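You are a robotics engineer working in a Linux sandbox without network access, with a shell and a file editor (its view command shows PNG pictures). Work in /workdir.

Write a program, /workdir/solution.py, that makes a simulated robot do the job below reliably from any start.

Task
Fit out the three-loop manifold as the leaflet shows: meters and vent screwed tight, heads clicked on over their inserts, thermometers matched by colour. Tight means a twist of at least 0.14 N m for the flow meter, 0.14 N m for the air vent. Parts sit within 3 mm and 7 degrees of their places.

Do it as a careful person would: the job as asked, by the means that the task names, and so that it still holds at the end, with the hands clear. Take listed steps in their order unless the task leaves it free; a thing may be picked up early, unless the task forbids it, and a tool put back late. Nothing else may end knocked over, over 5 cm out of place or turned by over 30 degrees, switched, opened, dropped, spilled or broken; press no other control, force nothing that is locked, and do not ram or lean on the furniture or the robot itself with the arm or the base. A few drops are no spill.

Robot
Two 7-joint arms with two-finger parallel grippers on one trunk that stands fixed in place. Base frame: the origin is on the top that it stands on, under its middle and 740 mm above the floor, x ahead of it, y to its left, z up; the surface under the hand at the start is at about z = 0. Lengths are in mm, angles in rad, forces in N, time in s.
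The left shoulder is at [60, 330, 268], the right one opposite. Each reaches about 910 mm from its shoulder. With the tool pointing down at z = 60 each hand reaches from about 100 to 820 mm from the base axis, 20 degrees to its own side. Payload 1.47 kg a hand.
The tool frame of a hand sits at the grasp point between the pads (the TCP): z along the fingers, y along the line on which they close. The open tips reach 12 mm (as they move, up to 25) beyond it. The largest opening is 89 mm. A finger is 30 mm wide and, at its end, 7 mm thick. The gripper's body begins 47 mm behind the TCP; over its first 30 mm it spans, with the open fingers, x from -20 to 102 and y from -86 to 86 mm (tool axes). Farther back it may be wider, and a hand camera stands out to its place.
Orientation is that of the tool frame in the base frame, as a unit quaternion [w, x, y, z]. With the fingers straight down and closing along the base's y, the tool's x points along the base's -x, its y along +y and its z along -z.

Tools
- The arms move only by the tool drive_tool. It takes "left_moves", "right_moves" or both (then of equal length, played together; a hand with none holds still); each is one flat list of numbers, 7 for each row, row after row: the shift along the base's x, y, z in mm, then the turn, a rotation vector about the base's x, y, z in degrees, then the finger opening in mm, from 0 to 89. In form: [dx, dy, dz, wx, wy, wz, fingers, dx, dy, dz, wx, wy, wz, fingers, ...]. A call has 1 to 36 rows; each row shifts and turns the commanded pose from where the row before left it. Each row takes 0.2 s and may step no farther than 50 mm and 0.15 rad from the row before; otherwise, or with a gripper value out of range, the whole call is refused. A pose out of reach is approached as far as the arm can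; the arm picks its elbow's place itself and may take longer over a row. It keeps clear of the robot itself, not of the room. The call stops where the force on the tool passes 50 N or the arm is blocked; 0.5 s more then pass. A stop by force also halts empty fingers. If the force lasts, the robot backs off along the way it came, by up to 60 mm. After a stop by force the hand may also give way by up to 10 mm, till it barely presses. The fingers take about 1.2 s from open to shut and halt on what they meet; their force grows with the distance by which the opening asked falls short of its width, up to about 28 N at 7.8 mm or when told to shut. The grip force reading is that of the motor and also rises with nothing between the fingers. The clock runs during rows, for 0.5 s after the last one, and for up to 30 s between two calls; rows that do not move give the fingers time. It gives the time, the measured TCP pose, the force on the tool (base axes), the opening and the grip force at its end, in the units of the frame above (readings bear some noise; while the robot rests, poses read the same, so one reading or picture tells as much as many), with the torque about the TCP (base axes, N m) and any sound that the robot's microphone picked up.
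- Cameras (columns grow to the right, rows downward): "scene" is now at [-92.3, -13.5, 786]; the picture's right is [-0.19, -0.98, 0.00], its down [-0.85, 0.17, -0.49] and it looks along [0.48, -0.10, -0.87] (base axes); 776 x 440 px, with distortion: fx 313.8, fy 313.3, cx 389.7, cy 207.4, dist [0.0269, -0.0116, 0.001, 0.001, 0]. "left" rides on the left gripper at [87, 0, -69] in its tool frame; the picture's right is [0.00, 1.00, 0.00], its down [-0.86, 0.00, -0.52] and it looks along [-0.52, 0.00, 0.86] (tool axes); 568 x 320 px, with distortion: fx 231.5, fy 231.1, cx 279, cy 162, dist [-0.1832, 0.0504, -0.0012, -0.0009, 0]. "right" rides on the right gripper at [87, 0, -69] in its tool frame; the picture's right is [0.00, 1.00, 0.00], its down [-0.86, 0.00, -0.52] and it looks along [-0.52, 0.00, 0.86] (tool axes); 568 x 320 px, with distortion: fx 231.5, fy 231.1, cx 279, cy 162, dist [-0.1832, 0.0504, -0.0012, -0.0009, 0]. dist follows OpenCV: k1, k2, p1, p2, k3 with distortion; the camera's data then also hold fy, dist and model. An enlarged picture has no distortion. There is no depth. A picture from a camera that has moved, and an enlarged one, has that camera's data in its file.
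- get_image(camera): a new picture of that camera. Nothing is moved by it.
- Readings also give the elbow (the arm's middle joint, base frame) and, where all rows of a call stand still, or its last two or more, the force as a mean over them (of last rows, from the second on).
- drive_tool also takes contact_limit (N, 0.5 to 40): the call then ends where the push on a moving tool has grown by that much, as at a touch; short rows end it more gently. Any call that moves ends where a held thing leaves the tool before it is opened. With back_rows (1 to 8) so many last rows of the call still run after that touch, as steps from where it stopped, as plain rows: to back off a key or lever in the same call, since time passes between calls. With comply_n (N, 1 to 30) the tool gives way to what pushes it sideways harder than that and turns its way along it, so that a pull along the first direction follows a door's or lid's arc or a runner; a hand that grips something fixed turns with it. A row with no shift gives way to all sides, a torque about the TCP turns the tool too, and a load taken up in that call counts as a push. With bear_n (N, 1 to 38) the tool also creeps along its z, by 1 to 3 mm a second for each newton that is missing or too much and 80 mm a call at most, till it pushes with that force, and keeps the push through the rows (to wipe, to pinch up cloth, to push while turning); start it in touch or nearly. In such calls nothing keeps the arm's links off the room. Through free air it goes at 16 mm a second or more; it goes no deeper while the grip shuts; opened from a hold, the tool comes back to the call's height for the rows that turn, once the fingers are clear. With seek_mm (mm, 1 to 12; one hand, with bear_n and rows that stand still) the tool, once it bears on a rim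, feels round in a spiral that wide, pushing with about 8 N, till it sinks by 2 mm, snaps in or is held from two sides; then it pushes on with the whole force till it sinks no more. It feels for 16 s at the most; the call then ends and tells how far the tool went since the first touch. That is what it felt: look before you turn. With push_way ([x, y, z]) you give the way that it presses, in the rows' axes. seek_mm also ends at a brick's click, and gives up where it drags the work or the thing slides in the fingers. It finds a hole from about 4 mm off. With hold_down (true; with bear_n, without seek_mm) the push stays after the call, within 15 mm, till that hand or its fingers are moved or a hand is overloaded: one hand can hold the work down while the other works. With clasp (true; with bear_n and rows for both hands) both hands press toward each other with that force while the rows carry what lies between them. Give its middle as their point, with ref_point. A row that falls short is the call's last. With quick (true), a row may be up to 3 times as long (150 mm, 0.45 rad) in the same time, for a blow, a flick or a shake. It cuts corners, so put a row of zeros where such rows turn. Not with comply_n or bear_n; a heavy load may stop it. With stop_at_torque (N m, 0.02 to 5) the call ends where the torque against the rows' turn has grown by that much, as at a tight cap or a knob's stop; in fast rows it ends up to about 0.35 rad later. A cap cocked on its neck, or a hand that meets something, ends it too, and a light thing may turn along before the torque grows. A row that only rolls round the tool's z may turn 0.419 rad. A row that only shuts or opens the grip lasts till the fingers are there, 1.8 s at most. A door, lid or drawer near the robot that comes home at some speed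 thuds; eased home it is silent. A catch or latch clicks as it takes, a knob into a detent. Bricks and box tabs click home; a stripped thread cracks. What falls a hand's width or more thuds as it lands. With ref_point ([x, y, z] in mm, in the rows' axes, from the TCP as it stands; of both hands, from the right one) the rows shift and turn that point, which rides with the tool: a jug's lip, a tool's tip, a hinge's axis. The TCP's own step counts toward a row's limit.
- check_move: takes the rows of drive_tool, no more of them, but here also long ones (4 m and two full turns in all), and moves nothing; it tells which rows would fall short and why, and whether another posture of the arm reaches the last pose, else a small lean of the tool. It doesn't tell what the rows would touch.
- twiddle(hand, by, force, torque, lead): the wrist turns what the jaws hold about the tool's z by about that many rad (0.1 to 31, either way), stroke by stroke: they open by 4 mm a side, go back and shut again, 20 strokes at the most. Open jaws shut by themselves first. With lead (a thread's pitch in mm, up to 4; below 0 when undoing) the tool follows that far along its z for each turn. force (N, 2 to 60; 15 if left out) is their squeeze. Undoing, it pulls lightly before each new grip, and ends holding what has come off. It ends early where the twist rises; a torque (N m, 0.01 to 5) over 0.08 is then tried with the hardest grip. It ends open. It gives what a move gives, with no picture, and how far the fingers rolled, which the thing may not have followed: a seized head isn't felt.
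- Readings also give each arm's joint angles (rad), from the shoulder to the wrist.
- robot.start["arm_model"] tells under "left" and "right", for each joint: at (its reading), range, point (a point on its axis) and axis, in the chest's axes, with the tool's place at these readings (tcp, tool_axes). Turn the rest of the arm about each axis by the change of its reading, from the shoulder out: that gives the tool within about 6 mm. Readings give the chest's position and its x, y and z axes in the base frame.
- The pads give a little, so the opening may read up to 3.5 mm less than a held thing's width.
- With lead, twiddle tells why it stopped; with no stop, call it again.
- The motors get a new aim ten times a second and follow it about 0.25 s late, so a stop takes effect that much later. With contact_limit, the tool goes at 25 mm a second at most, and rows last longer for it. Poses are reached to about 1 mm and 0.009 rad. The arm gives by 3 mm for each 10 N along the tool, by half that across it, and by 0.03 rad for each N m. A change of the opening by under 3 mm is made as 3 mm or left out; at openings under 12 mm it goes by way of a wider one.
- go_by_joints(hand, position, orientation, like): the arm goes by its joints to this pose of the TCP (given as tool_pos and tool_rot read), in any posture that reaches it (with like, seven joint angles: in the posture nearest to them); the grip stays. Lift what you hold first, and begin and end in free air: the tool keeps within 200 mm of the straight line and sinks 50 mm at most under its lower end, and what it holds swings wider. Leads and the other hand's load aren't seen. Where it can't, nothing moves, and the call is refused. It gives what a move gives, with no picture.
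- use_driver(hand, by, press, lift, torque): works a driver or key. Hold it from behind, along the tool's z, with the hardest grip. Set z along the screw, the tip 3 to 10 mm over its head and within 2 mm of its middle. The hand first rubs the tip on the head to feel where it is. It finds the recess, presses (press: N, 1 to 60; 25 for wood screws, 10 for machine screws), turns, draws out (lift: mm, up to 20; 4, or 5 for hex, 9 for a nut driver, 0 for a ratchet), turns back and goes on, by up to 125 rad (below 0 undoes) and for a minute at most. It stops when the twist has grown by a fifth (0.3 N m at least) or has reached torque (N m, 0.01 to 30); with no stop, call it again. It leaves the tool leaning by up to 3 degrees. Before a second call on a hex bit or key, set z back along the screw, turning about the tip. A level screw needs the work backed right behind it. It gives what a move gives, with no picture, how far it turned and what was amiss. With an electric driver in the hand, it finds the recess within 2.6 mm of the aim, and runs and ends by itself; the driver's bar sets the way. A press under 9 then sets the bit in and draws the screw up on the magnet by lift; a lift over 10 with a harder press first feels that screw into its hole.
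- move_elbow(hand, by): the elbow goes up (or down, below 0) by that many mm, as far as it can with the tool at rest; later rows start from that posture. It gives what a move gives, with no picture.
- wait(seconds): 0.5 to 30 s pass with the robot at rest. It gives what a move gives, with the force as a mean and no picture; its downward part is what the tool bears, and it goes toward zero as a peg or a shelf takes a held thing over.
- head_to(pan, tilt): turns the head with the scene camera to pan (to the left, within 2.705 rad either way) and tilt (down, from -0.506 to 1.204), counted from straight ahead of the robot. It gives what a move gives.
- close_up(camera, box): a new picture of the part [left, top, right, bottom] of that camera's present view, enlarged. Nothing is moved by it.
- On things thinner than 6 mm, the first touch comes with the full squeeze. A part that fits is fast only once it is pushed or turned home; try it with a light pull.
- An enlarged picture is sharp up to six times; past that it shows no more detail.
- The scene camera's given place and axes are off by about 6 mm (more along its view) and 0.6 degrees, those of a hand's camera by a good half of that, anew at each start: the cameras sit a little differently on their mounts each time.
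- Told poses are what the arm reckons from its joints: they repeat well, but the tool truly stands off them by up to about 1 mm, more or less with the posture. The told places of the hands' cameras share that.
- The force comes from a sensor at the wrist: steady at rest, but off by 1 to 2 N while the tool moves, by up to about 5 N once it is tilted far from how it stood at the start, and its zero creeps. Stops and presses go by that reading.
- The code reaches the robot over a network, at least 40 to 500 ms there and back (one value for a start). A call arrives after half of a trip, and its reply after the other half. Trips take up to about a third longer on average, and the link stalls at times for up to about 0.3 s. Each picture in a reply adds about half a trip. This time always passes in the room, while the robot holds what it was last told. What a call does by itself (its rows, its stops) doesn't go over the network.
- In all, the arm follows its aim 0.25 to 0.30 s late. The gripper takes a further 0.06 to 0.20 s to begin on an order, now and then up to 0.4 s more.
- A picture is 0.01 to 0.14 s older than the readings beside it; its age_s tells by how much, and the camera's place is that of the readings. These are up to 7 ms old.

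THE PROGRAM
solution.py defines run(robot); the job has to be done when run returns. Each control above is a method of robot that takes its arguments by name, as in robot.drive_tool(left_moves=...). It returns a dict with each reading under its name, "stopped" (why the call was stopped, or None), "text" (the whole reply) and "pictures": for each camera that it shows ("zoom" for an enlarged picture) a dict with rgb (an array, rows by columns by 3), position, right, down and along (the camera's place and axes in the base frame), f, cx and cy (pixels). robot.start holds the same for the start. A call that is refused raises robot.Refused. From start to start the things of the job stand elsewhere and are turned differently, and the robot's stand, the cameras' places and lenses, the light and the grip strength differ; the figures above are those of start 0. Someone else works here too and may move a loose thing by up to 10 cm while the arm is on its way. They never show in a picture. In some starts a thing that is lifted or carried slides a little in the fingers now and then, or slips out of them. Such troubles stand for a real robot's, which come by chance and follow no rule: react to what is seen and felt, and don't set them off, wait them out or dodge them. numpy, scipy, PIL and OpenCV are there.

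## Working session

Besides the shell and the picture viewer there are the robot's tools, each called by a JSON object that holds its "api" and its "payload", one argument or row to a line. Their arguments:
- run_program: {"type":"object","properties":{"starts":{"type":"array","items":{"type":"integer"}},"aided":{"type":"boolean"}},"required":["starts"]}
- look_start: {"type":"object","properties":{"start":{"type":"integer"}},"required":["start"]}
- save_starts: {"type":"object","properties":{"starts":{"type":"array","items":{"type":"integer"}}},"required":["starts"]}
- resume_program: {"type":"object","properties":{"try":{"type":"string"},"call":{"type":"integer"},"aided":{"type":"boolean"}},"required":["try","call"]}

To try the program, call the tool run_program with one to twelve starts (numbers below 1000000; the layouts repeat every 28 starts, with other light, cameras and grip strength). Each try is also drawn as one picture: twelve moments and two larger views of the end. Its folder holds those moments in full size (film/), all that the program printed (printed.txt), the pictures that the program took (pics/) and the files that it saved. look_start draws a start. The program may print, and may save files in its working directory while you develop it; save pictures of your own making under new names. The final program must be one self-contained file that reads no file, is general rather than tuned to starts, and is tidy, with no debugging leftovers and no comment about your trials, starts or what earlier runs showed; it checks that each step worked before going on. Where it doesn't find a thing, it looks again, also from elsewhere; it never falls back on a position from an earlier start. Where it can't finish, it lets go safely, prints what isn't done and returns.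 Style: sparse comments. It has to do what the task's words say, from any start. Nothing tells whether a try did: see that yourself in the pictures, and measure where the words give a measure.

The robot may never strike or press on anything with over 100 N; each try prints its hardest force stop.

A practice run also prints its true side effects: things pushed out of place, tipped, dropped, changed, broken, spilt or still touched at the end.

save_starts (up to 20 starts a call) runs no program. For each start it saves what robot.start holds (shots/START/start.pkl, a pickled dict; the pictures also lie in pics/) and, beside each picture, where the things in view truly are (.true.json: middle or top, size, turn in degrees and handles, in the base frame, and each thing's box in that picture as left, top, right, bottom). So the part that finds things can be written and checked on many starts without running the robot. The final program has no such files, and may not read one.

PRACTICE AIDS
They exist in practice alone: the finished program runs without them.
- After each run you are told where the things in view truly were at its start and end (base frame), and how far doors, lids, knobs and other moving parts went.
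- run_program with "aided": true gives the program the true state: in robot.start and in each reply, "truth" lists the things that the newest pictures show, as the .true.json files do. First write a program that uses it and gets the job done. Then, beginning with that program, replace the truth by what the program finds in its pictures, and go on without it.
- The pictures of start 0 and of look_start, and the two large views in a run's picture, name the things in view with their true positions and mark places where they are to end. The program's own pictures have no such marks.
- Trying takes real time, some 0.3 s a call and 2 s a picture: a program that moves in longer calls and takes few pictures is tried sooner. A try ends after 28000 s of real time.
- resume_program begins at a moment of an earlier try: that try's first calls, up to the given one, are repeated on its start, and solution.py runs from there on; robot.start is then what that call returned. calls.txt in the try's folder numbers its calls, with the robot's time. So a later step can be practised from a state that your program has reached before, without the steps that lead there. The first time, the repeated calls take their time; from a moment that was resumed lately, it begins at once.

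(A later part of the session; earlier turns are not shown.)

```bash
cd /workdir && cat src/5_motion.py src/6_scene.py
```

```text
# ---------------------------------------------------------------- moving

LOOSE_LAYER = box((-100, 900), (-900, 900), (0, 55))


class Arm:
    """One arm with its gripper and camera; obstacles() tells what it has to keep clear of."""

    def __init__(self, link, hand, obstacles):
        self.link, self.hand, self.obstacles = link, hand, obstacles
        self.side = 1 if hand == "left" else -1
        self.shoulder = SHOULDERS[hand]
        self.other = None
        self.opening = self.gap
        self.load = np.zeros((0, 4))
        self.mount, self.gain = np.zeros(6), np.ones(3)
        self.parked = False

    @property
    def pose(self):
        w, x, y, z = self.link.state[self.hand + "_tool_rot"]
        return np.array(self.link.state[self.hand + "_tool_pos"], float), Rotation.from_quat([x, y, z, w]).as_matrix()

    @property
    def joints(self):
        return np.array(self.link.state[self.hand + "_joint angles"], float)

    @property
    def gap(self):
        return min(self.link.state[self.hand + "_finger_gap"], WIDEST)

    def shapes(self):
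        """The arm and its gripper where they are now, as obstacles."""
        frames = link_frames(self.hand, self.joints)
        centres, _ = arm_balls(self.hand, self.joints)
        p, R = frames[7]
        return [rod(self.shoulder, centres[2], 80), rod(centres[2] - 60 * Z, centres[2] + 70 * Z, 90),
                rod(centres[3], frames[5][0], 68), rod(frames[5][0], centres[8], 62),
                rod(p - R[:, 2] * 300, p - R[:, 2] * 50, 62), box((-40, 112), (-86, 86), (-110, 25)).moved(p, R)]

    def room(self, q, balls, shapes):
        """The clearance of postures (n, 7), with the hand covered by these balls."""
        centres, radii = arm_balls(self.hand, q)
        hand = carried(balls, *link_frames(self.hand, q)[7])
        shapes = shapes + self.other.shapes()
        upper = norm(hand[:, :, None] - centres[:, None, :3], axis=-1) - balls[:, 3:] - radii[:3]
        return np.min([clearance(shapes + TRUNK, hand, balls[:, 3], 30), upper.min((1, 2)),
                       clearance(shapes + TRUNK, centres[:, 3:], radii[3:], 30),
                       clearance(shapes + TRUNK[:4], centres[:, :3], radii[:3], 30)], 0)

    def posture(self, p, R, near=None, pull=0.05, balls=None):
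        """The best free posture for a tool pose with its cost, or None and infinity."""
        q = postures(self.hand, p, R)
        cost = strain(q) + pull * ((q - (self.joints if near is None else near)) ** 2).sum(1)
        order = np.argsort(cost)[:48:2]
        if len(order):
            room = self.room(q[order], hand_balls(60)[-24:] if balls is None else balls, self.obstacles())
            cost = np.where(room > 0, cost[order] + 0.02 * np.maximum(12 - room, 0), np.inf)
            if np.isfinite(cost.min()):
                return q[order[cost.argmin()]], cost.min()
        return None, np.inf

    def route(self, goal):
        """Postures to pass through on the way to the goal; the arm moves evenly between them."""
        shapes, start = self.obstacles() + [LOOSE_LAYER], self.joints
        balls = np.vstack([hand_balls(self.gap)[::2], hand_balls(self.gap)[-24:], self.load])
        ends = self.room(np.array([start, goal]), balls, shapes)

        def is_free(a, b):
            q = np.linspace(a, b, int(np.abs(b - a).max() / 0.04) + 3)
            tool = link_frames(self.hand, q)[7][0]
            needed = np.full(len(q), 22.0)
            for end, posture, gap in ((a, start, ends[0]), (b, goal, ends[1])):
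                if end is posture:
                    away = norm(tool - tool[0 if end is a else -1], axis=1)
                    needed = np.minimum(needed, gap - 3 + 0.15 * away)
            return (self.room(q, balls, shapes) >= needed).all()

        if is_free(start, goal):
            return [goal]
        stops = []
        for q in (start, goal):
            p, R = link_frames(self.hand, q)[7]
            outward = unit((p - self.shoulder) * (1, 1, 0))
            middle = self.shoulder + 330 * outward + 110 * Z
            upright = between(R[:, 2], -Z) @ R
            poses = [(p + 70 * Z, R), (p + 160 * Z, R), (p + 130 * Z, upright), (middle, upright), (middle, R)]
            stops.append([self.posture(*pose, near=q, pull=1.0)[0] for pose in poses])
        first, last = ([q for q in group if q is not None] for group in stops)
        routes = [[a] for a in first + last] + [[a, b] for a in first for b in last]
        routes += [[first[0], a, b, last[0]] for a in first[2:] for b in last[2:]]
        routes.sort(key=lambda via: (np.abs(np.diff([start, *via, goal], axis=0)).max(1) + 0.7).sum())
        checked = {}
        for via in routes:
            for a, b in zip([start] + via, via + [goal]):
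                if (id(a), id(b)) not in checked:
                    checked[id(a), id(b)] = is_free(a, b)
                if not checked[id(a), id(b)]:
                    break
            else:
                return via + [goal]
        raise Trouble(f"the {self.hand} arm has no free way")

    def swing(self, a, b):
        """Goes evenly from posture a to b, in halves where the tool strays far from a straight line."""
        tool, R = link_frames(self.hand, np.linspace(a, b, 15))[7]
        strays = norm(tool - np.linspace(tool[0], tool[-1], 15), axis=1).max()
        if strays > 150 or tool[:, 2].min() < min(tool[0, 2], tool[-1, 2]) - 35:
            self.swing(a, (a + b) / 2)
            self.swing((a + b) / 2, b)
            return
        x, y, z, w = Rotation.from_matrix(R[-1]).as_quat().tolist()
        reply = self.link.call("go_by_joints", hand=self.hand, position=tool[-1].tolist(),
                               orientation=[w, x, y, z], like=b.tolist())
        if reply["stopped"] or norm(self.pose[0] - tool[-1]) > 8:
            raise Trouble(f"the {self.hand} arm did not get there: {reply['stopped']}")

    def go(self, q):
        self.parked = False
        if np.abs(q - self.joints).max() > 0.01:
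            for stop in self.route(q):
                self.swing(self.joints, stop)

    def go_to(self, p, R):
        q, _ = self.posture(p, R)
        if q is None:
            raise Trouble(f"the {self.hand} arm cannot reach {p.round()}")
        self.go(q)

    def park(self):
        if not self.parked:
            self.go_to(self.shoulder + vec(-20, self.side * 400, 90), spin(2, -self.side * np.pi / 2) @ DOWN)
            self.parked = True

    def rows_to(self, p, R=None, step=30.0):
        here, now = self.pose
        twist = np.zeros(3) if R is None else rotvec(R @ now.T)
        count = int(np.ceil(max(norm(p - here) / step, norm(twist) / 0.12, 0.01)))
        return [*((p - here) / count).tolist(), *np.degrees(twist / count).tolist(), float(self.opening)] * count

    def drive(self, rows, **options):
        self.parked = False
        return self.link.call("drive_tool", **{self.hand + "_moves": rows[:36 * 7]}, **options)

    def can_glide(self, p, R=None):
        reply = self.link.call("check_move", **{self.hand + "_moves": self.rows_to(p, R)})
        return "every row is in reach" in reply["text"]

    def glide(self, p, R=None, step=30.0, **options):
        """Moves the tool straight; tells why it was stopped, if it was."""
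        return self.drive(self.rows_to(p, R, step), **options)["stopped"]

    def push(self, depth, force):
        """Pushes straight down, giving way sideways, until it bears with that force."""
        return self.drive(self.rows_to(self.pose[0] - depth * Z, step=1.5), contact_limit=force, comply_n=1.5)

    def grip(self, opening):
        if abs(opening - self.opening) > 1:
            self.opening = opening
            self.drive([0.0] * 6 + [float(opening)])
        return self.gap

    def view(self, point, half_height):
        """An enlarged picture round a point, so many mm up and down from it."""
        p, R = self.pose
        seen = (point - p) @ R - LENS
        depth = max(seen @ GAZE, 30)
        frame = self.link.robot.start["pictures"][self.hand]
        size = vec(*frame["rgb"].shape[1::-1])
        slope = vec(seen[1], seen @ np.cross(GAZE, Y)) / depth
        middle = vec(frame["cx"], frame["cy"]) + frame["f"] * slope * (1 - 0.17 * min(slope @ slope, 1))
        half = size * min(frame["f"] * half_height / depth / size[1], 0.5)
        middle = np.clip(middle, half, size - half)
        reply = self.link.call("close_up", camera=self.hand, box=[*(middle - half).tolist(), *(middle + half).tolist()])
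        fingers = [shape.moved(p, R) for shape in finger_shapes(self.gap)]
        return View(next(iter(reply["pictures"].values())), self.hand, self.gain, self.mount, fingers)

    def aim(self, point, reach, slants, bearings=range(-135, 181, 45), away=()):
        """Puts the camera so far from a point, looking at it with one of the slants from the vertical.

        bearings are the choices for the side that the camera's top faces, from the outward direction;
        both are in degrees. The place keeps apart from the eyes given as away.
        """
        outward = np.arctan2(*(point - self.shoulder)[1::-1])
        marks = point + grid((-14, 0, 14), (-14, 0, 14), [6])
        walls = [shape for shape in self.obstacles() + TRUNK if shape.distance(point[None])[0] > 3]
        choices = []
        for rank, slant in enumerate(rad(slants)):
            for bearing in rad(bearings):
                R = spin(2, outward + bearing + np.pi) @ DOWN @ spin(1, np.arctan2(-GAZE[0], GAZE[2]) - slant)
                eye = point - R @ GAZE * reach
                if all(norm(eye - other) > 0.33 * reach for other in away):
                    q, cost = self.posture(eye - R @ LENS, R, pull=0.15)
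                    if q is not None:
                        choices.append((cost + 0.8 * rank + 5 * hidden(walls, marks, eye, 0, 8, reach).mean(), q))
            if choices and min(cost for cost, _ in choices) < 2.0 + 0.8 * rank:
                break
        for _, q in sorted(choices, key=lambda choice: choice[0])[:3]:
            try:
                return self.go(q)
            except Trouble:
                continue
        raise Trouble(f"the {self.hand} camera cannot be aimed at {point.round()}")


class Link:
    """The line to the robot; keeps the latest readings."""

    def __init__(self, robot):
        self.robot, self.state = robot, robot.start

    def call(self, name, **arguments):
        try:
            reply = getattr(self.robot, name)(**arguments)
        except self.robot.Refused as refusal:
            raise Trouble(f"{name} was refused: {refusal}") from None
        if "left_tool_pos" in reply:
            self.state = reply
        return reply


# ---------------------------------------------------------------- finding the manifold and what stands round it

def best_place(view, marks, places):
    """Of places (x, y, yaw), the one at which marks (colour, weight, points) fit the picture best."""
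    R, p = spin(2, places[:, 2]), places * (1, 1, 0)
    score = sum(weight * view.share(colour, carried(points, p, R)).mean(1) for colour, weight, points in marks)
    return places[score.argmax()], score.max()


def search_place(view, marks, xs, ys, yaws):
    place, _ = best_place(view, marks, grid(np.arange(*xs, 8), np.arange(*ys, 8), rad(np.arange(*yaws, 3))))
    fine = np.linspace(-1, 1, 9)
    place, score = best_place(view, marks, place + grid(8 * fine, 8 * fine, 0.06 * fine))
    return place * (1, 1, 0), spin(2, place[2]), score


def spot_manifold(view):
    mouths = np.array([mouth for kind, mouth in PORTS if kind in RIMS])
    marks = [(RED, 1, grid((31, 46, 61), [199], [95])), (BLUE, 1, grid((-61, -46, -31), [199], [75])),
             (BRASS, 1, np.vstack([mouths - 3 * Z, [(46, 175, 78), (-46, 175, 58)]])),
             (PALE, 0.5, grid([46], (-100, -32, 32, 100, 112), [80])),
             (PALE, 0.5, grid([-46], (-130, -100, -32, 32, 100), [60])),
             (WOOD, 0.5, grid([-92], np.arange(-170, 225, 30), [12])),
             (TABLE, 0.5, np.vstack([grid([-110], np.arange(-170, 225, 30), [0]), grid((-90, -60), (-194, 243), [0])]))]
    return search_place(view, marks, (150, 480), (-420, 380), (-21, 22))


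def spot_leaflet(view):
    """The leaflet stands like a tent; gives its two leaves, thickened by what the place may be off."""
    depth, width, height = LEAFLET

    def face(ys, shares):
        y, share = grid(ys, shares).T
        return np.stack([depth * (share - 1), y, height * share], 1)

    across, sides, up = np.linspace(-0.9, 0.9, 12) * width, vec(-1, 1), (0.05, 0.15, 0.25, 0.35, 0.45)
    inside = [face(across, (0.02, 0.05)), face(sides * (width - 7), up), face(across, np.linspace(0.1, 0.9, 6))]
    outside = [grid((-depth - 7, -depth - 14), across, [0]), face(sides * (width + 9), up)]
    marks = [(PAPER, 1, points) for points in inside] + [(PAPER, -1, points) for points in outside]
    marks.append((TABLE, 0.5, outside[0]))
    p, R, _ = search_place(view, marks, (420, 760), (-450, 450), (-30, 31))
    lean = np.arctan2(depth, height)
    half = (4, width + 4, np.hypot(depth, height) / 2)
    return [Shape((side * depth / 2, 0, height / 2), spin(1, -side * lean), half).moved(p, R) for side in (-1, 1)]


def spot_clutter(view):
    """The staple carton and the coil of pipe, where they are in sight."""
    shapes = []
    top = grid(np.linspace(-48, 48, 5), np.linspace(-73, 73, 7), [70])
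    beside = np.vstack([grid([68], np.linspace(-73, 73, 7), [70]), grid([-66], np.linspace(-73, 73, 7), [0])])
    ends = grid(np.linspace(-48, 48, 5), (-1, 1), (0, 70)) * (1, 92, 1)
    marks = [(WOOD, 1, top), (WOOD, -0.5, beside), (WOOD, -0.3, ends), (TABLE, 0.2, beside)]
    p, R, score = search_place(view, marks, (450, 760), (-750, 750), (-24, 25))
    if score > 0.5:
        shapes.append(box((-63, 63), (-88, 88), (0, 74)).moved(p, R))
    ring = heading(np.linspace(0, 2 * np.pi, 24, endpoint=False), np.full(24, np.pi / 2)).T
    marks = [(RED, 0.5, ring * 110 + 22 * Z), (RED, 0.5, ring * 124 + 22 * Z), (RED, -0.5, ring * 75 + 22 * Z)]
    p, _, score2 = search_place(view, marks, (400, 800), (-800, 800), (0, 1))
    if score2 > 0.25:
        shapes += [rod(p + 120 * a + 25 * Z, p + 120 * b + 25 * Z, 27) for a, b in zip(ring[::2], np.roll(ring, -3, 0)[::2])]
    spot_clutter.info = score, score2
    return shapes


def fit_manifold(views, p, R):
    """Fits the manifold's place and the mounts of the hand cameras to the ports' rims in the views."""
    rims = [(mouth, RIMS[kind]) for kind, mouth in PORTS if kind in RIMS]
    start = np.concatenate([p[:2], [rotvec(R)[2]], np.zeros(12 + 2 * len(views))])
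    sigma = np.concatenate([(15, 15, 0.05), (3, 3, 5, 0.006, 0.006, 0.006) * 2, np.full(2 * len(views), 0.5)])

    def place(x):
        return vec(*x[:2], 0), spin(2, x[2])

    def mount(x, hand):
        return x[3:9] if hand == HANDS[0] else x[9:15]

    def misses(x):
        p, R = place(x)
        return np.array([(views[k].project(p + R @ mouth, views[k].mounted(mount(x, views[k].camera))) - uv)
                         / views[k].scale(p + mouth) + x[15 + 2 * k:17 + 2 * k] for k, mouth, uv in sightings])

    x = start
    for span in (20, 4):
        sightings = []
        for k, view in enumerate(views):
            view.remount(mount(x, view.camera))
            for mouth, radii in rims:
                expected = p + R @ mouth
                if view.shows(view.project(expected), 20):
                    centre, score = find_rim(view, expected, radii, span)
                    if score > 0.3:
                        sightings.append((k, mouth, view.project(centre)))
        if len(sightings) < 3 * len(views):
            raise Trouble("the manifold's ports are not to be seen")
        for loss in ("soft_l1", "cauchy"):
            x = least_squares(lambda y: np.concatenate([misses(y).ravel() / 0.6, (y - start) / sigma / 2]), x,
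                              loss=loss, x_scale=sigma).x
        p, R = place(x)
    if np.median(norm(misses(x), axis=1)) > 0.6:
        raise Trouble("the manifold's ports do not fit its shape")
    return p, R, {hand: mount(x, hand) for hand in HANDS}
```

```bash
cd /workdir && cat src/7_find.py src/8_plan.py
```

```text
# ---------------------------------------------------------------- finding loose things

LOOKALIKES = {RED: (METER, RED_DIAL), BLUE: (BLUE_DIAL, HEAD), PALE: (HEAD, METER), BRASS: (VENT, INSERT)}


def silhouette(view, shapes, margin=0.0):
    """The pixels that these shapes cover."""
    mask = np.zeros(view.raw.shape[:2], np.uint8)
    angles = np.linspace(0, 2 * np.pi, 20, endpoint=False)
    rings = np.vstack([np.stack([np.cos(angles), np.sin(angles), 0 * angles + z], 1) for z in (-1, 1)])
    for shape in shapes:
        corners = rings if shape.is_round else grid((-1, 1), (-1, 1), (-1, 1))
        points = shape.centre + (corners * (shape.half + margin)) @ shape.R.T
        points = np.linspace(points, points[::-1], 5).reshape(-1, 3)
        points = points[(points - view.eye) @ view.R[:, 2] > 15]
        if len(points) > 2:
            cv2.fillConvexPoly(mask, cv2.convexHull(view.project(points).round().astype(np.int32)), 1)
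    return mask.astype(bool)


class Evidence:
    """For each pixel of a view and each colour: how much it speaks for a new part of that colour there."""

    def __init__(self, view, known):
        self.view = view
        self.grain = view.f / max(view.eye[2] - 15, 60)
        self.votes = 2 * view.maps[:DARK + 1] - 1
        self.votes[DARK] *= 0.3
        side = int(70 * self.grain)
        wide = cv2.morphologyEx(np.uint8(view.maps[PALE] > 0.4), cv2.MORPH_OPEN, np.ones((side, side), np.uint8))
        self.votes[PALE][cv2.dilate(wide, np.ones((5, 5), np.uint8)) > 0] = -0.1
        _, patches, boxes, _ = cv2.connectedComponentsWithStats(np.uint8(view.maps[RED] > 0.4))
        self.votes[RED][(patches > 0) & (boxes[:, 2:4].max(1) > 100 * self.grain)[patches]] = -0.1
        mask = silhouette(view, known, 1.5)
        self.votes[:, mask] = 0.25 * self.votes[:, mask] - 0.15
        self.blind = silhouette(view, view.blinds, 1.5)
        self.votes[:, self.blind] = 0

    def explain(self, part):
        self.votes[:, silhouette(self.view, part.shapes, 1.0)] = -0.1

    def blobs(self, colour):
        """Patches of a colour that nothing explains: area, middle and spread, in mm on the table."""
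        _, _, boxes, middles = cv2.connectedComponentsWithStats(np.uint8(self.votes[colour] > 0.3))
        least = 350 if colour == PALE else 60
        return [(box[4] / self.grain ** 2, middle, max(box[2:4]) / self.grain)
                for box, middle in zip(boxes[1:], middles[1:]) if box[4] > least * self.grain ** 2]

    def weigh(self, body, middles, axes):
        """For each pose of the body: the area that speaks for it less that against it, and the area in sight."""
        view, (points, colours, areas) = self.view, body.sprites
        toward = unit(view.eye - middles)
        along = np.clip((toward * axes).sum(1), -1, 1)
        k = np.round(np.arccos(along) / np.pi * 24).astype(int)
        side = unit(toward - along[:, None] * axes + 1e-6)
        frames = np.stack([side, np.cross(axes, side), axes], 1) @ view.R
        centres = (middles - view.eye) @ view.R
        seen = centres[:, None] + points[k] @ frames
        uv = view.centre + view.f * seen[..., :2] / np.maximum(seen[..., 2:], 20)
        u, v = np.moveaxis(np.clip(uv.round(), 0, view.size - 1).astype(int), -1, 0)
        shown = view.shows(uv) & ~self.blind[v, u]
        area = areas[k] * ((view.eye[2] - 15) / np.maximum(view.eye[2] - middles[:, 2], 60)) ** 2
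        return area * (self.votes[colours[k], v, u] * shown).mean(1), area * shown.mean(1)


def guess_poses(kind, colour, witnesses, view, uv, size, supports, dice):
    """Ways in which a part may lie round a pixel of a view: the best of each way to rest, and one free of rest."""
    body = kind.body
    gaps = [shape.distance(view.on_level(uv, 20)[None] * (1, 1, 0) + shape.centre * Z)[0] for shape in supports]
    tops = [2 * shape.half[2] for shape, gap in zip(supports, gaps) if gap < 8]
    rests = [(tilt, level) for tilt in kind.tilts for level in [0] + tops]
    rests += [(0, top - kind.sunk) for top in tops if top > 20 and kind.sunk]
    count = len(rests) + 1
    key = body.sprites[0][np.isin(body.sprites[1], (colour, GLASS if colour == PALE else colour)), 2].mean()
    scale = view.scale(view.on_level(uv, 20))

    # A guess is the pixel of the colour's middle, the azimuth, the tilt and the level underneath.
    guesses = np.zeros((count, 260, 5))
    guesses[..., :2] = uv + scale * dice.normal(0, 1, (count, 260, 2)) * dice.uniform(1, 0.22 * size, (count, 260, 1))
    guesses[..., 2] = dice.uniform(0, 2 * np.pi, (count, 260))
    guesses[:-1, :, 3:] = (np.array(rests) * (np.pi / 180, 1))[:, None]
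    guesses[-1, :, 3:] = np.stack([dice.normal(np.pi / 2, 0.25, 260), dice.uniform(0, 25, 260)], 1)
    freedom = np.tile(vec(0.7 * scale, 0.7 * scale, 0.07, 0, 0), (count, 1, 1))
    freedom[-1, :, 3:] = 0.06, 1.5
    for scatter in (3.0, 1.8, 1.0, 0.5, 0):
        flat = guesses.reshape(-1, 5)
        axes = heading(flat[:, 2], flat[:, 3]).T
        heights = np.abs(flat[:, 4]) + body.rest_height(axes[:, 2])
        middles = view.on_level(flat[:, :2], (heights + key * axes[:, 2])[:, None]) - key * axes
        score = sum(witness.weigh(body, middles, axes)[0] for witness in witnesses).reshape(count, -1)
        order = np.argsort(-score, axis=1)[:, :int(2 + 3 * scatter)]
        guesses = np.take_along_axis(guesses, np.tile(order, 60)[:, :100, None], 1)
        guesses[:, 2:] += scatter * freedom * dice.normal(0, 1, guesses[:, 2:].shape)
    best = order[:, 0] + np.arange(count) * score.shape[1]
    return [Part(kind, middles[k] - axes[k] * body.length / 2, axes[k], score.flat[k], at_rest=k != best[-1])
            for k in best]


def refine(part, views, blinds):
    """Fits the part's edges to the views; a part at rest keeps its height and tilt."""
    middle, half = part.middle, Z * part.kind.body.length / 2
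    R = spin(2, np.arctan2(part.axis[1], part.axis[0])) @ spin(1, angle_of(part.axis, Z))

    def pose_of(x):
        turned = R @ turn(vec(*x[3:], 0))
        return middle + x[:3] - turned @ half, turned

    sigma = vec(3, 3, 0.2, 0.01 + 0.15 * norm(part.axis[:2]), 0.01) if part.at_rest else vec(3, 3, 4, 0.15, 0.15)
    fit = fit_edges(part.kind.body, views, pose_of, np.zeros(5), sigma, (3.0, 1.5), blinds=blinds)
    p, R = pose_of(fit.x)
    return Part(part.kind, p, R[:, 2], fit.support, at_rest=part.at_rest)


def band_contrast(head, views):
    """How much darker the place of a head's grey band is than the same place at its other end."""
    total = 0.0
    for view in views:
        toward = unit(view.eye - head.middle)
        side = toward - head.axis * (toward @ head.axis)
        around = [turn(head.axis * angle) @ unit(side) * 20 for angle in np.linspace(-0.7, 0.7, 7)]
        points = head.middle + np.array(around) + vec(-23, -21.5, -20, 20, 21.5, 23)[:, None, None] * head.axis
        uv = view.project(points)
        if view.shows(uv).all() and not hidden(view.blinds, points.reshape(-1, 3), view.eye, 0, 1, 400, 80).any():
            light = np.log(sample(view.image[..., 1], uv))
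            total += (light[3:].mean() - light[:3].mean()) * norm(side)
    return total


def identify(colour, witnesses, view, uv, size, blinds, supports, dice):
    """The part that best explains a patch of colour, if any does."""
    views = [witness.view for witness in witnesses]
    guesses = [guess for kind in LOOKALIKES[colour]
               for guess in guess_poses(kind, colour, witnesses, view, uv, size, supports, dice)]
    guesses.sort(key=lambda guess: -guess.score)
    best, most = None, 0
    for guess in guesses[:5]:
        if guess.score < max(0.6 * guesses[0].score, 60):
            break
        if guess.kind is HEAD and abs(guess.axis[2]) < 0.5 and band_contrast(guess, views) < 0:
            guess.p, guess.axis = guess.p + guess.axis * HEAD.body.length, -guess.axis
        part = refine(guess, views, blinds)
        body = part.kind.body
        votes, area = np.array([witness.weigh(body, part.middle[None], part.axis[None])
                                for witness in witnesses])[:, :, 0].T
        whole = body.sprites[2].min()
        part.sightings = int((area > 0.6 * whole).sum())
        merit = votes.sum() * part.score * (1.0 if part.at_rest else 0.88)
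        part.info = (guess, votes.sum() / max(area.sum(), 1), merit)
        if votes.sum() > 0.25 * max(area.sum(), whole) and part.score > 0.32 and merit > most:
            best, most = part, merit
        REJECTS.append(part)
    return best


def find_parts(views, known, supports, dice, near=None):
    """The loose parts in the views. near is a point and how far from it to search."""
    witnesses = [Evidence(view, known) for view in views]
    found = []
    for colour in LOOKALIKES:
        tried = []
        for _ in range(24):
            blobs = [(area, witness.view.on_level(uv, 20), witness.view, uv, size)
                     for witness in witnesses for area, uv, size in witness.blobs(colour) if size < 170]
            blobs = [blob for blob in blobs if all(norm(blob[1] - spot) > 10 for spot in tried)
                     and (near is None or norm((blob[1] - near[0])[:2]) < near[1])]
            if not blobs:
                break
            _, spot, view, uv, size = max(blobs, key=lambda blob: blob[0])
            tried.append(spot)
            present = [witness for witness in witnesses if witness.view.shows(witness.view.project(spot), -15)]
            blinds = known + supports + [shape for other in found for shape in other.shapes]
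            part = identify(colour, present, view, uv, size, blinds, supports, dice)
            if part:
                found.append(part)
                for witness in witnesses:
                    witness.explain(part)
    return found

REJECTS = []


def find_holder(half, views, known, before=None):
    """Where a wooden holder of this half size lies; with a place before, it stays unless the views tell otherwise."""
    cell = 3.0
    centre = np.mean([view.on_level(view.centre, 0) for view in views], 0) if before is None else before.centre
    xs, ys = (centre[k] + cell * np.arange(-span, span + 1) for k, span in enumerate((140, 160) if before is None else (85, 85)))
    points = grid(xs, ys, [2 * half[2]])
    votes, count = np.zeros(len(points)), np.full(len(points), 0.3)
    for view in views:
        uv = view.project(points)
        u, v = np.clip(uv.round(), 0, view.size - 1).astype(int).T
        shown = view.shows(uv) & ~silhouette(view, view.blinds + known, 1.5)[v, u]
        votes += shown * (view.maps[WOOD][v, u] - view.maps[TABLE][v, u])
        count += shown
    votes = (votes / count).reshape(len(xs), len(ys))
    reach = int((norm(half[:2]) + 16) / cell)
    ticks = cell * np.arange(-reach, reach + 1)
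    offsets = grid(xs[reach:-reach], ys[reach:-reach]) - centre[:2]
    start = 0.0 if before is None else rotvec(before.R)[2]
    best = (-np.inf,)
    for angle in rad(np.arange(-90, 90, 3)):
        R = spin(2, start + angle)
        edge = (np.abs(grid(ticks, ticks, [0]) @ R) - half)[:, :2].max(1).reshape(len(ticks), -1)
        kernel = np.where(edge < 0, np.clip(-edge / cell, 0, 1) * (0.4 + 0.6 * (edge > -15)), -np.clip(edge / cell, 0, 1) * (edge < 15))
        score = correlate(votes, kernel / np.abs(kernel).sum()).ravel()
        if before is not None:
            score = score - 0.0002 * norm(offsets, axis=1) - 0.02 * abs(angle)
        if score.max() > best[0]:
            best = score.max(), vec(*centre[:2] + offsets[score.argmax()], half[2]), R
    score, p, R = best
    if before is None and score < 0.3:
        return None
    corners = np.array([(-1, -1, 1), (1, -1, 1), (1, 1, 1), (-1, 1, 1)]) * half
    lines = [(a, b, np.cross(Z, unit(b - a)), WOOD) for a, b in zip(corners, np.roll(corners, -1, 0))]
    fit = fit_edges(Wires(lines=lines), views, lambda x: (p + vec(*x[:2], 0), R @ spin(2, x[2])), np.zeros(3),
                    vec(3, 3, 0.03), (4.0, 2.0), blinds=known)
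    holder = Shape(p + vec(*fit.x[:2], 0), R @ spin(2, fit.x[2]), half)
    holder.info = score, fit.support
    return holder


# ---------------------------------------------------------------- choosing grasps

STEEPEST = rad(67)
AZIMUTHS = rad(np.arange(0, 360, 15))
RELEASE = 9


@dataclass(eq=False)
class Hold:
    """A part between the pads: the tool's pose in the part's frame."""
    kind: Kind
    p: np.ndarray
    R: np.ndarray
    width: float
    cost: float = 0.0
    is_firm: bool = True

    def part_at(self, p, R):
        """The part's pose when the tool has this one."""
        return p - R @ self.R.T @ self.p, R @ self.R.T

    @property
    def balls(self):
        body = self.kind.body
        balls = np.array([(0, 0, z, r + 1) for z0, z1, r, *_ in body.tiers
                          for z in np.linspace(z0 + 3, z1 - 3, int((z1 - z0) / 14) + 2)])
        return np.hstack([(balls[:, :3] - self.p) @ self.R, balls[:, 3:]])


@cache
def side_holds(kind):
    """Ways to hold a part across its axis."""
    found = []
    for rank, (z0, z1, r) in enumerate(kind.grips):
        tip, balls = tip_reach(2 * r), hand_balls(2 * r + 3.2)
        line = Z * np.linspace(z0, z1, 30)[:, None]
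        anchors = np.linspace(z0, z1, 7)[1::2] if z1 - z0 > 20 else [(z0 + z1) / 2]
        leans = rad([0, 15, 28, 37, 45, 53, 62, 76, 90, 105, 120, 135, 150])
        for lean, flip, anchor, across, depth in grid(leans, (0, np.pi), anchors, (-9, -4.5, 0, 4.5, 9), (2, 5, 9, 15)):
            R = spin(1, lean) @ DOWN @ spin(2, flip)
            p = Z * anchor - R @ vec(across, 0, tip - depth)
            x, _, z = ((line - p) @ R).T
            inset = np.min([15 - np.abs(x), tip - z, z - tip + PAD_LENGTH], 0)
            length = (z1 - z0) * (inset > 1.5).mean()
            if length > 6 and (distance(kind.body.shapes, carried(balls, p, R), 50) - balls[:, 3]).min() > 1.3:
                cost = 0.08 * max(min(z1 - z0, 20) - length, 0) + 0.1 * max(8 - inset.max(), 0) + 0.01 * abs(across)
                found.append(Hold(kind, p, R, 2 * r, cost + 1.5 * rank))
    return found


@cache
def pinches(kind):
    """Ways to pinch a lying part askew or by its ends; they serve to move it aside."""
    found = []
    middle = Z * kind.body.length / 2
    skin = kind.body.surface(1.0) - middle
    for skew in rad([angle for angle in range(10, 360, 10) if angle != 180]):
        R = spin(1, np.pi / 2) @ DOWN @ spin(2, skew)
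        x, y, z = (skin @ R).T
        ends = [(x[end], z[end]) for end in (y < y.min() + 1.2, y > y.max() - 1.2)]
        width = 2 * round(np.ptp(y) / 2)
        for across, depth in grid(np.arange(-16, 17, 4), (0, 3, 7, 11)):
            insets = [np.minimum(15 - np.abs(x + across), depth + 1 - z) for x, z in ends]
            touches = [x[inset > 2.5] for (x, _), inset in zip(ends, insets)]
            if all(map(len, touches)):
                askew = np.abs(touches[0][:, None] - touches[1]).min() / width
                cost = 1.0 + 3 * askew + 0.2 * max(8 - min(map(max, insets)), 0)
                if askew < 0.45:
                    p = middle - R @ vec(across, -(y.min() + y.max()) / 2, tip_reach(width) - depth)
                    found.append(Hold(kind, p, R, width, cost, is_firm=False))
    return found


def way_up(R):
    """The way in which a tool rises without moving across its pads."""
    return unit(Z - R[..., 2:, 1] * R[..., 1])


def leeway(shapes, p, R, openings, rises=(0,)):
    """The clearance of the hand at tool poses (n) over these finger openings and heights above them."""
    balls = np.vstack([hand_balls(opening)[:None if k == 0 else -24] for k, opening in enumerate(openings)])
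    centres = carried(balls, p, R)
    up = way_up(R)[:, None]
    return np.min([clearance(shapes, centres + rise * up, balls[:, 3], 8) for rise in rises], 0)


@dataclass
class Stand:
    """A tool pose at the work, and the posture above it from which the hand goes straight there."""
    p: np.ndarray
    R: np.ndarray
    rise: float
    q: np.ndarray
    cost: float


class Planner:
    """Finds how one arm takes a part and sets it down at one of the goals (places, rotations, costs)."""

    def __init__(self, arm, shapes, goals):
        self.arm, self.shapes, self.goals = arm, shapes + TRUNK, goals
        self.reaches, self.settings = {}, {}

    def stand(self, p, R, rise):
        key = tuple((p / 25).round()), tuple(R.round(2).ravel())
        if key not in self.reaches:
            low, cost = self.arm.posture(p, R, pull=0.01)
            high = None if low is None else self.arm.posture(p + rise * way_up(R), R, near=low, pull=2.0)[0]
            self.reaches[key] = cost if high is not None and np.abs(high - low).max() < 0.7 else np.inf, low
        cost, low = self.reaches[key]
        return Stand(p, R, rise, low, cost)

    def setting(self, hold):
        """The best stand for letting go of a part that is held like this."""
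        if hold not in self.settings:
            places, turns, costs = self.goals
            p, R = places + turns @ hold.p, turns @ hold.R
            tilts = np.arccos(np.clip(-R[:, 2, 2], -1, 1))
            rows = np.flatnonzero((tilts < STEEPEST + 0.1) & (np.abs(R[:, 2, 1]) < 0.3))
            room = leeway(self.shapes, p[rows], R[rows], (hold.width + RELEASE, hold.width), (0, 14, 35))
            costs = costs[rows] + 0.12 * (8 - room) + 0.5 * tilts[rows] ** 2
            best = Stand(None, None, 0, None, np.inf)
            for k in np.argsort(costs):
                if room[k] > 1.5 and costs[k] < best.cost - 0.2:
                    stand = self.stand(p[rows[k]], R[rows[k]], max(70, 125 - p[rows[k], 2]))
                    stand.cost += costs[k]
                    best = min(best, stand, key=lambda choice: choice.cost)
            self.settings[hold] = best
        return self.settings[hold]

    def grasp(self, part, holds, dice, jitter=0.0):
        """The best way to take a part: its cost, the hold, the stand and the finger opening."""
        flat = spin(2, np.arctan2(-part.axis[1], -part.axis[0])) @ spin(1, -angle_of(part.axis, Z))
        turns = flat @ spin(2, AZIMUTHS)
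        usable = [hold for hold in holds if ((self.goals[1] @ hold.R)[:, 2, 2] < -np.cos(STEEPEST)).any()]
        which = np.repeat(np.arange(len(usable)), len(turns))
        p = np.concatenate([part.p + turns @ hold.p for hold in usable])
        R = np.concatenate([turns @ hold.R for hold in usable])
        widths = np.array([hold.width for hold in usable])[which]
        tilts, slopes = np.arccos(np.clip(-R[:, 2, 2], -1, 1)), np.abs(R[:, 2, 1])
        costs = np.array([hold.cost for hold in usable])[which] + 0.5 * tilts ** 2 + 2.5 * slopes
        costs += jitter * dice.random(len(costs))
        lowest = p[:, 2] + tip_reach(widths) * R[:, 2, 2] - 15.5 * np.abs(R[:, 2, 0]) - (widths / 2 + 9) * slopes
        rows = np.flatnonzero((tilts < STEEPEST) & (slopes < 0.53) & (lowest > 1.5))
        rows = rows[np.argsort(costs[rows])]
        near = [shape for shape in self.shapes if shape.distance(part.middle[None])[0] < 300]
        best = np.inf, None, None, None
        for start in range(0, len(rows), 400):
            chunk = rows[start:start + 400]
            if costs[chunk[0]] + 1.0 > best[0]:
                break
            slack, openings = np.zeros(len(chunk)), np.zeros(len(chunk))
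            for width in np.unique(widths[chunk]):
                for margin in (2.5, 4.5, 7.0):
                    ok = np.flatnonzero((widths[chunk] == width) & (slack >= {2.5: 0, 4.5: 2.5, 7.0: 4.5}[margin]))
                    opening = width + 2 * margin
                    room = leeway(near, p[chunk[ok]], R[chunk[ok]], (opening, width))
                    ok, room = ok[room > 1], room[room > 1]
                    above = leeway(near + part.shapes, p[chunk[ok]], R[chunk[ok]], (opening,), (12, 28, 50))
                    room = np.minimum(np.minimum(room, above), margin)
                    better = room > slack[ok] - 0.3
                    slack[ok[better]], openings[ok[better]] = room[better], opening
            totals = costs[chunk] + 0.11 * np.maximum(5.5 - slack, 0) ** 2
            for k in np.argsort(totals):
                if slack[k] > 1 and totals[k] + 1.0 < best[0]:
                    row, hold = chunk[k], usable[which[chunk[k]]]
                    stand = self.stand(p[row], R[row], max(55, 85 - lowest[row]))
                    total = totals[k] + stand.cost
                    if total < best[0]:
                        total += self.setting(hold).cost
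                    if total < best[0]:
                        best = total, hold, stand, openings[k]
                        self.info = slack[k], np.degrees(tilts[row]), np.degrees(np.arcsin(slopes[row]))
        return best


def port_goals(foot):
    return np.tile(foot, (len(AZIMUTHS), 1)), spin(2, AZIMUTHS), np.zeros(len(AZIMUTHS))


def table_goals(kind, spots, upright, shoulder):
    """Poses in which a part rests at these spots; lying, its top had best point at the shoulder."""
    x, y, azimuth = np.array([(*spot[:2], azimuth) for spot in spots for azimuth in AZIMUTHS[::2]]).T
    turns = spin(2, azimuth) @ spin(1, 0.0 if upright else -np.pi / 2)
    axes = turns[:, :, 2]
    middles = np.stack([x, y, kind.body.rest_height(axes[:, 2])], 1)
    facing = (axes * unit((shoulder - middles) * (1, 1, 0))).sum(1)
    return middles - axes * kind.body.length / 2, turns, 0.3 * (1 - facing) + 0.02 * (np.arange(len(x)) // 12)


def way_out(shapes, part, p, R, width):
    """The sideways shift from which a gripped part and the fingers can be lifted most freely."""
    skin = part.p + part.kind.body.surface(5.0) @ part.R.T
    fingers = hand_balls(width)[:-24]
    centres = np.vstack([skin, carried(fingers, p, R)])
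    radii = np.concatenate([np.zeros(len(skin)), fingers[:, 3]])
    shifts = grid(np.arange(-21, 22, 3), np.arange(-21, 22, 3), [0])
    steps = [(0.5, 3), (1, 3), (1, 12), (1, 22), (1, 34), (1, 48), (1, 64)]
    near = [shape for shape in shapes if shape.distance(part.middle[None])[0] < 110]
    room = np.mean([np.minimum((distance(near, centres + (share * shifts + rise * Z)[:, None], 14) - radii).min(1), 1.5)
                    for share, rise in steps], 0)
    return shifts[np.argmax(room - 0.06 * norm(shifts, axis=1))]
```

```bash
cd /workdir && cat dev/build.py dev/evalplan.py dev/collect.py dev/data.py dev/util.py dev/evalfind.py
```

```text
import sys; sys.path.insert(0,'/workdir/dev')
from util import load_src
upto=sys.argv[1] if len(sys.argv)>1 else '9'
open('/workdir/solution.py','w').write(load_src(upto)+''.join('\n\n'+open(f).read() for f in sys.argv[2:]))
exec(open('/workdir/dev/data.py').read())
L=pickle.load(open('dev/labels.pkl','rb')); dice=np.random.default_rng(0)
class Fake:
    def __init__(s):
        s.state={}
        for h in HANDS:
            sd=1 if h=='left' else -1
            q=postures(h,SHOULDERS[h]+vec(-20,sd*400,90),spin(2,-sd*np.pi/2)@DOWN); q=q[strain(q).argmin()]
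            s.state[h+'_joint angles']=q; s.state[h+'_finger_gap']=60
def spots(a,sh,P):
    g=grid(np.arange(100,480,25),np.arange(-720,721,25),[20]); room=distance(sh+TRUNK,g,110); r=norm((g-a.shoulder)[:,:2],axis=1)
    c=0.002*norm(g-P.middle,axis=1)+0.02*(110-room)+0.008*np.maximum(abs(r-380)-70,0); c[room<60]=np.inf; out=[]
    for k in np.argsort(c):
        if np.isfinite(c[k]) and len(out)<3 and all(norm(g[k]-o)>70 for o in out): out.append(g[k])
    return out
for s in [int(a) for a in sys.argv[1:]] or DATA:
    D=load(s); man,clut=fixed_shapes(D); H=[Shape(*h) for h in L[s]['holders']]
    parts=[Part(NAMES[n],p,a) for n,p,a,*_ in L[s]['parts']]
    for P,r in zip(parts,L[s]['parts']): P.p=P.p+Z*(r[4][2]-P.middle[2])
    fitted=[]; link=Fake(); ob=lambda: man+clut+H+[x for P in parts+fitted for x in P.shapes]
    arms={h:Arm(link,h,ob) for h in HANDS}; arms['left'].other=arms['right']; arms['right'].other=arms['left']
    out=[];tm=0
    for kind,mouth in PORTS:
        m=D['p']+D['R']@mouth; t0=time.time(); res=None
        for P in [P for P in parts if P.kind is kind][:1]:
            sh=man+clut+H+[x for Q in parts+fitted if Q is not P for x in Q.shapes]; opts=[]
            for a in arms.values():
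                if norm(a.shoulder-P.middle)<800: pl=Planner(a,sh,port_goals(m-kind.entry*Z)); g=pl.grasp(P,side_holds(kind),dice); opts.append((g[0],'',a,pl,g))
            if min(o[0] for o in opts)>3.5:
                for a in arms.values():
                    if norm(a.shoulder-P.middle)<800: pl=Planner(a,sh,table_goals(kind,spots(a,sh,P),P.axis[2]>.75,a.shoulder)); g=pl.grasp(P,side_holds(kind)+pinches(kind),dice); opts.append((g[0]+2.5,'RELOC',a,pl,g))
            _,tag,a,pl,g=min(opts,key=lambda o:o[0]); tm=max(tm,time.time()-t0)
            if not g[1]: out.append(f"\n   NONE {kind.name} {P.middle.round()}")
            elif tag or g[0]>3.5:
                al=np.degrees(np.arccos(-g[1].R[2,2])); skew=np.degrees(np.arcsin(abs(g[1].R[2,1])))
                out.append(f"\n   {tag} {kind.name.split()[-1][:4]}:{a.hand[0]} c{g[0]:.1f} a{al:.0f} skew{skew:.0f} s{pl.info[0]:.1f} w{g[1].width:.0f} slope{pl.info[2]:.0f} at {P.middle.round()} tilt {np.degrees(np.arccos(P.axis[2])):.0f} out {way_out(sh,P,g[2].p,g[2].R,g[1].width)[:2]}")
            parts.remove(P)
        fitted.append(Part(kind,m-kind.seat*Z,Z))
    print(s,round(tm,1),''.join(out),flush=True)
import pickle,time
def run(robot):
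    link=Link(robot); log=[]; t0=time.time()
    call0=link.call
    def call(name,**k):
        r=call0(name,**k)
        if name=='go_by_joints':
            e=np.abs(np.array(r[k['hand']+'_joint angles'])-k['like']).max()
            if e>.15: print('ODD',np.round(k['like'],1),r[k['hand']+'_joint angles'])
        if name=='close_up':
            P=dict(next(iter(r['pictures'].values()))); P.update(cam=k['camera'],tag=tag[0],truth=r['truth'],q={h:arms[h].joints for h in HANDS},gap={h:arms[h].gap for h in HANDS}); log.append(P)
            for t in r['truth']:
                if not any(u['name']==t['name'] and norm(np.subtract(u['centre'],t['centre']))<5 for u in truth): truth.append(t)
        return r
    link.call=call; tag=['scene']; truth=list(robot.start['truth'])
    shapes=[box((120,800),(-800,800),(0,150)),box((430,800),(-520,520),(0,265))]
    arms={h:Arm(link,h,lambda:list(shapes)) for h in HANDS}; arms['left'].other=arms['right']; arms['right'].other=arms['left']
    for a in arms.values(): a.park(); a.grip(89)
    link.call('head_to',pan=0.0,tilt=0.98)
    link.call('close_up',camera='scene',box=[0,0,776,440])
    v=View(log[-1],'scene',(1,1,1),np.zeros(6)); v.balance(table_gain(v,grid(np.arange(60,450,15),np.arange(-450,450,15),[0])))
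    p,R,s=spot_manifold(v); leaf=spot_leaflet(v)
    lt=([t for t in truth if 'leaflet' in t['name']]+[dict(centre=(leaf[0].centre+leaf[1].centre)/2,yaw=np.degrees(np.arctan2(leaf[0].R[0,1]*-1,leaf[0].R[1,1]))-90)])[0]
    pl,Rl=vec(*lt['centre'][:2],0),spin(2,rad(lt['yaw']+90)); err=((leaf[0].centre+leaf[1].centre)/2-pl)[:2].round()
    shapes[:]=[s.moved(p,R) for s in manifold_shapes()]+[Shape((side*48,0,132),spin(1,-side*.349),(14,225,146)).moved(pl,Rl) for side in(-1,1)]+[box((0,800),(-800,800),(0,60))]
    views=[]
    def look(a,c,reach,hh,*args,**k):
        try: a.aim(c,reach,*args,**k)
        except Trouble as e: print(tag[0],e); return
        return a.view(c,hh)
    for h,a in arms.items():
        tag[0]='cal'; c=p+R@vec(0,10,85)
        for b,sl in((-125,0),(-45,22),(45,0),(125,22)): views.append(look(a,c,290,100,rad(sl),[rad(b)]))
        tag[0]='survey'
        for dy,xx in((250,140),(250,370),(450,370),(450,140)) if h=='right' else ((300,140),(300,370),(490,370),(490,140)):
            look(a,vec(xx,p[1]+a.side*dy,15),400,135)
        tag[0]='near'
        T=[t for t in truth if t['size'][1]<45 and (t['centre'][1]-p[1])*a.side>0]; T.sort(key=lambda t:t['centre'][1]); last=None
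        for t in T:
            c=vec(*t['centre'])
            w=look(a,c,300,85)
            if w is not None: look(a,c,290,85,rad(22),away=w.eye)
        a.park()
    p1,R1,M=fit_manifold([v for v in views if v],p,R)
    print('man',p.round(),p1.round(1),np.degrees(rotvec(R1)[2]).round(1),round(s,1),'leaf',err,'n',len(log),'real',round(time.time()-t0))
    pickle.dump(dict(log=log,truth=truth,p=p1,R=R1,M=M),open('log.pkl','wb'))
import sys; sys.path.insert(0,'/workdir/dev')
from util import *
exec(load_src(os.environ.get('UPTO','9')))
DATA={int(d.split('start')[1]):d for d in sorted(glob.glob('/workdir/runs/01[89]_start*'))}
def load(s): return pickle.load(open(DATA[s]+'/log.pkl','rb'))
def scene_view(D):
    v=View(D['log'][0],'scene',(1,1,1),np.zeros(6)); v.balance(table_gain(v,grid(np.arange(60,450,15),np.arange(-450,450,15),[0]))); return v
def hand_views(D):
    out=[];G={}
    for h in HANDS:
        g=[]
        for P in D['log']:
            if P['cam']==h and P['tag']=='survey':
                v=View(P,h,(1,1,1),D['M'][h]); g.append(table_gain(v,grid(np.arange(60,450,15),np.arange(-750,750,15),[0])))
        G[h]=np.median(g,0)
    for P in D['log'][1:]:
        h=P['cam']; p,R=link_frames(h,P['q'][h])[7]
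        v=View(P,h,G[h],D['M'][h],[s.moved(p,R) for s in finger_shapes(P['gap'][h])]); v.tag=P['tag']; v.P=P; out.append(v)
    return out
PAINT=np.array([(0,200,255),(0,0,255),(255,80,0),(255,255,255),(0,0,0),(120,0,120),(60,130,60),(50,50,50)],float)
def labels(v): return np.clip(np.einsum('khw,kc->hwc',v.maps[:8],PAINT),0,255).astype('u1')
def fixed_shapes(D):
    v=scene_view(D)
    man=[s.moved(D['p'],D['R']) for s in manifold_shapes()]
    return man, spot_leaflet(v)+spot_clutter(v)
def own(v):
    h=v.camera; c,r=arm_balls(h,v.P['q'][h]); sh=SHOULDERS[h]
    return [rod(sh,c[2],75)]
BASES=[rod(s*(1,1,0),s*(1,1,0)+12*Z,68) for s in SHOULDERS.values()]
NAMES={k.name:k for k in KINDS}
def true_parts(D): return [t for t in D['truth'] if t['name'] in NAMES]
def crop(v,items,c,mm=45,px=280):
    z=px/(2*mm*v.scale(c)); im=draw(v,items,z); u,w=((v.project(c)+.5)*z).astype(int)
    im=cv2.copyMakeBorder(im,px,px,px,px,cv2.BORDER_CONSTANT); return im[max(w+px//2,0):w+px//2+px,max(u+px//2,0):u+px//2+px]
import glob,pickle,sys,time,os
def load_src(upto='9'):
    return ''.join(open(f).read() for f in sorted(glob.glob('/workdir/src/*.py')) if os.path.basename(f)[0]<=upto)
def draw(view,items,zoom=1):
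    import cv2,numpy as np
    im=np.clip(view.image*1.2,0,255).astype('u1')[:,:,::-1].copy()
    if zoom!=1: im=cv2.resize(im,None,fx=zoom,fy=zoom,interpolation=cv2.INTER_CUBIC)
    for body,p,R,*col in items:
        pts=body.outline((view.eye-p)@R,0.8*max(1,2/view.scale(p)/zoom))[0]
        for u,v in (view.project(p+pts@R.T)+.5)*zoom-.5:
            if abs(u)<5000 and abs(v)<5000: cv2.circle(im,(int(round(u)),int(round(v))),0,col[0] if col else (0,255,0),-1)
    return im
def tile(ims,cols,out='/tmp/m.png'):
    import cv2,numpy as np
    h=max(i.shape[0] for i in ims);w=max(i.shape[1] for i in ims)
    M=np.zeros(((len(ims)+cols-1)//cols*h,cols*w,3),'u1')
    for k,i in enumerate(ims): M[k//cols*h:k//cols*h+i.shape[0],k%cols*w:k%cols*w+i.shape[1]]=i
    cv2.imwrite(out,M)
def wire(view,shapes,im=None,col=(0,255,0),zoom=1):
    import cv2,numpy as np,itertools
    if im is None:
        im=np.clip(view.image*1.2,0,255).astype('u1')[:,:,::-1].copy()
        if zoom!=1: im=cv2.resize(im,None,fx=zoom,fy=zoom,interpolation=cv2.INTER_CUBIC)
    def line(P):
        if ((P-view.eye)@view.R[:,2]).min()<10: return
        cv2.polylines(im,[(((view.project(P)+.5)*zoom-.5)*16).astype(np.int32)],False,col,1,cv2.LINE_AA,4)
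    for s in shapes:
        if s.is_round:
            a=np.linspace(0,6.29,32)
            for z in(-1,1): line(s.centre+(np.stack([np.cos(a),np.sin(a),0*a+z],1)*s.half)@s.R.T)
        else:
            C=list(itertools.product((-1,1),repeat=3))
            for a,b in itertools.combinations(C,2):
                if sum(i!=j for i,j in zip(a,b))==1: line(s.centre+(np.array([a,b])*s.half)@s.R.T)
    return im
exec(open('/workdir/dev/data.py').read())
dice=np.random.default_rng(0)
starts=[int(a) for a in sys.argv[2:]] or list(DATA)
ims=[]
for s in starts:
    D=load(s); VV=hand_views(D); man,clut=fixed_shapes(D); T=true_parts(D)
    known=man[1:]+clut+TRUNK+BASES
    S=[v for v in VV if v.tag=='survey']
    holders=[find_holder(half,[v for v in S if v.camera==h],man+clut+TRUNK) for h,half in zip(HANDS,HOLDERS)]
    sup=holders+man[:1]
    if sys.argv[1]=='survey': groups=[[v for v in S if v.camera==h] for h in HANDS]
    else:
        N=[v for v in VV if v.tag=='near']; groups=[]
        for v in N:
            c=v.on_level(v.centre,20)
            if groups and len(groups[-1])==1 and norm(groups[-1][0].on_level(v.centre,20)-c)<20: groups[-1].append(v)
            else: groups.append([v])
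    errs=[];bad=[];seen=set();t0=time.time();lo=[]
    for G in groups:
        REJECTS.clear(); c=G[0].on_level(G[0].centre,20)
        for v in G: v.blinds+=own(v)
        P=find_parts(G,known,sup,dice,None if sys.argv[1]=='survey' else (c,110)); flag=False
        for p in P:
            d=[norm(p.middle-t['centre']) if t['name']==p.kind.name else 999 for t in T]; k=int(np.argmin(d))
            tl=np.degrees(np.arccos(p.axis[2]))
            if d[k]<8: 
                if sys.argv[1]=='survey' or norm((p.middle-c)[:2])<25: seen.add(k); errs.append([*(p.middle-T[k]['centre']),tl-T[k]['tilt']]); lo.append((p.score,p.info[1]))
            if d[k]>4 or abs(tl-T[k]['tilt'])>12: bad.append(f"{p.kind.name}{p.middle.round()} d={d[k]:.0f} tilt {tl:.0f}/{T[k]['tilt']} sup={p.score:.2f} fr={p.info[1]:.2f} n={p.sightings} rest={int(p.at_rest)}"); flag=True
        if sys.argv[1]!='survey' and not any(norm((p.middle-c)[:2])<25 for p in P): flag=True
        if flag: ims+=[draw(v,[(p.kind.body,p.p,p.R) for p in P]) for v in G]
    e=np.array(errs)
    print(s,len(T),'rms',np.sqrt((e**2).mean(0)).round(1),'min',np.min(lo,0).round(2),'t',round((time.time()-t0)/len(groups),1),'MISS',[(t['name'],t['centre']) for k,t in enumerate(T) if k not in seen])
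    for b in bad: print('    ',b)
pickle.dump(ims,open('/tmp/ims.pkl','wb'))
if ims: tile(ims[:12],3)
```

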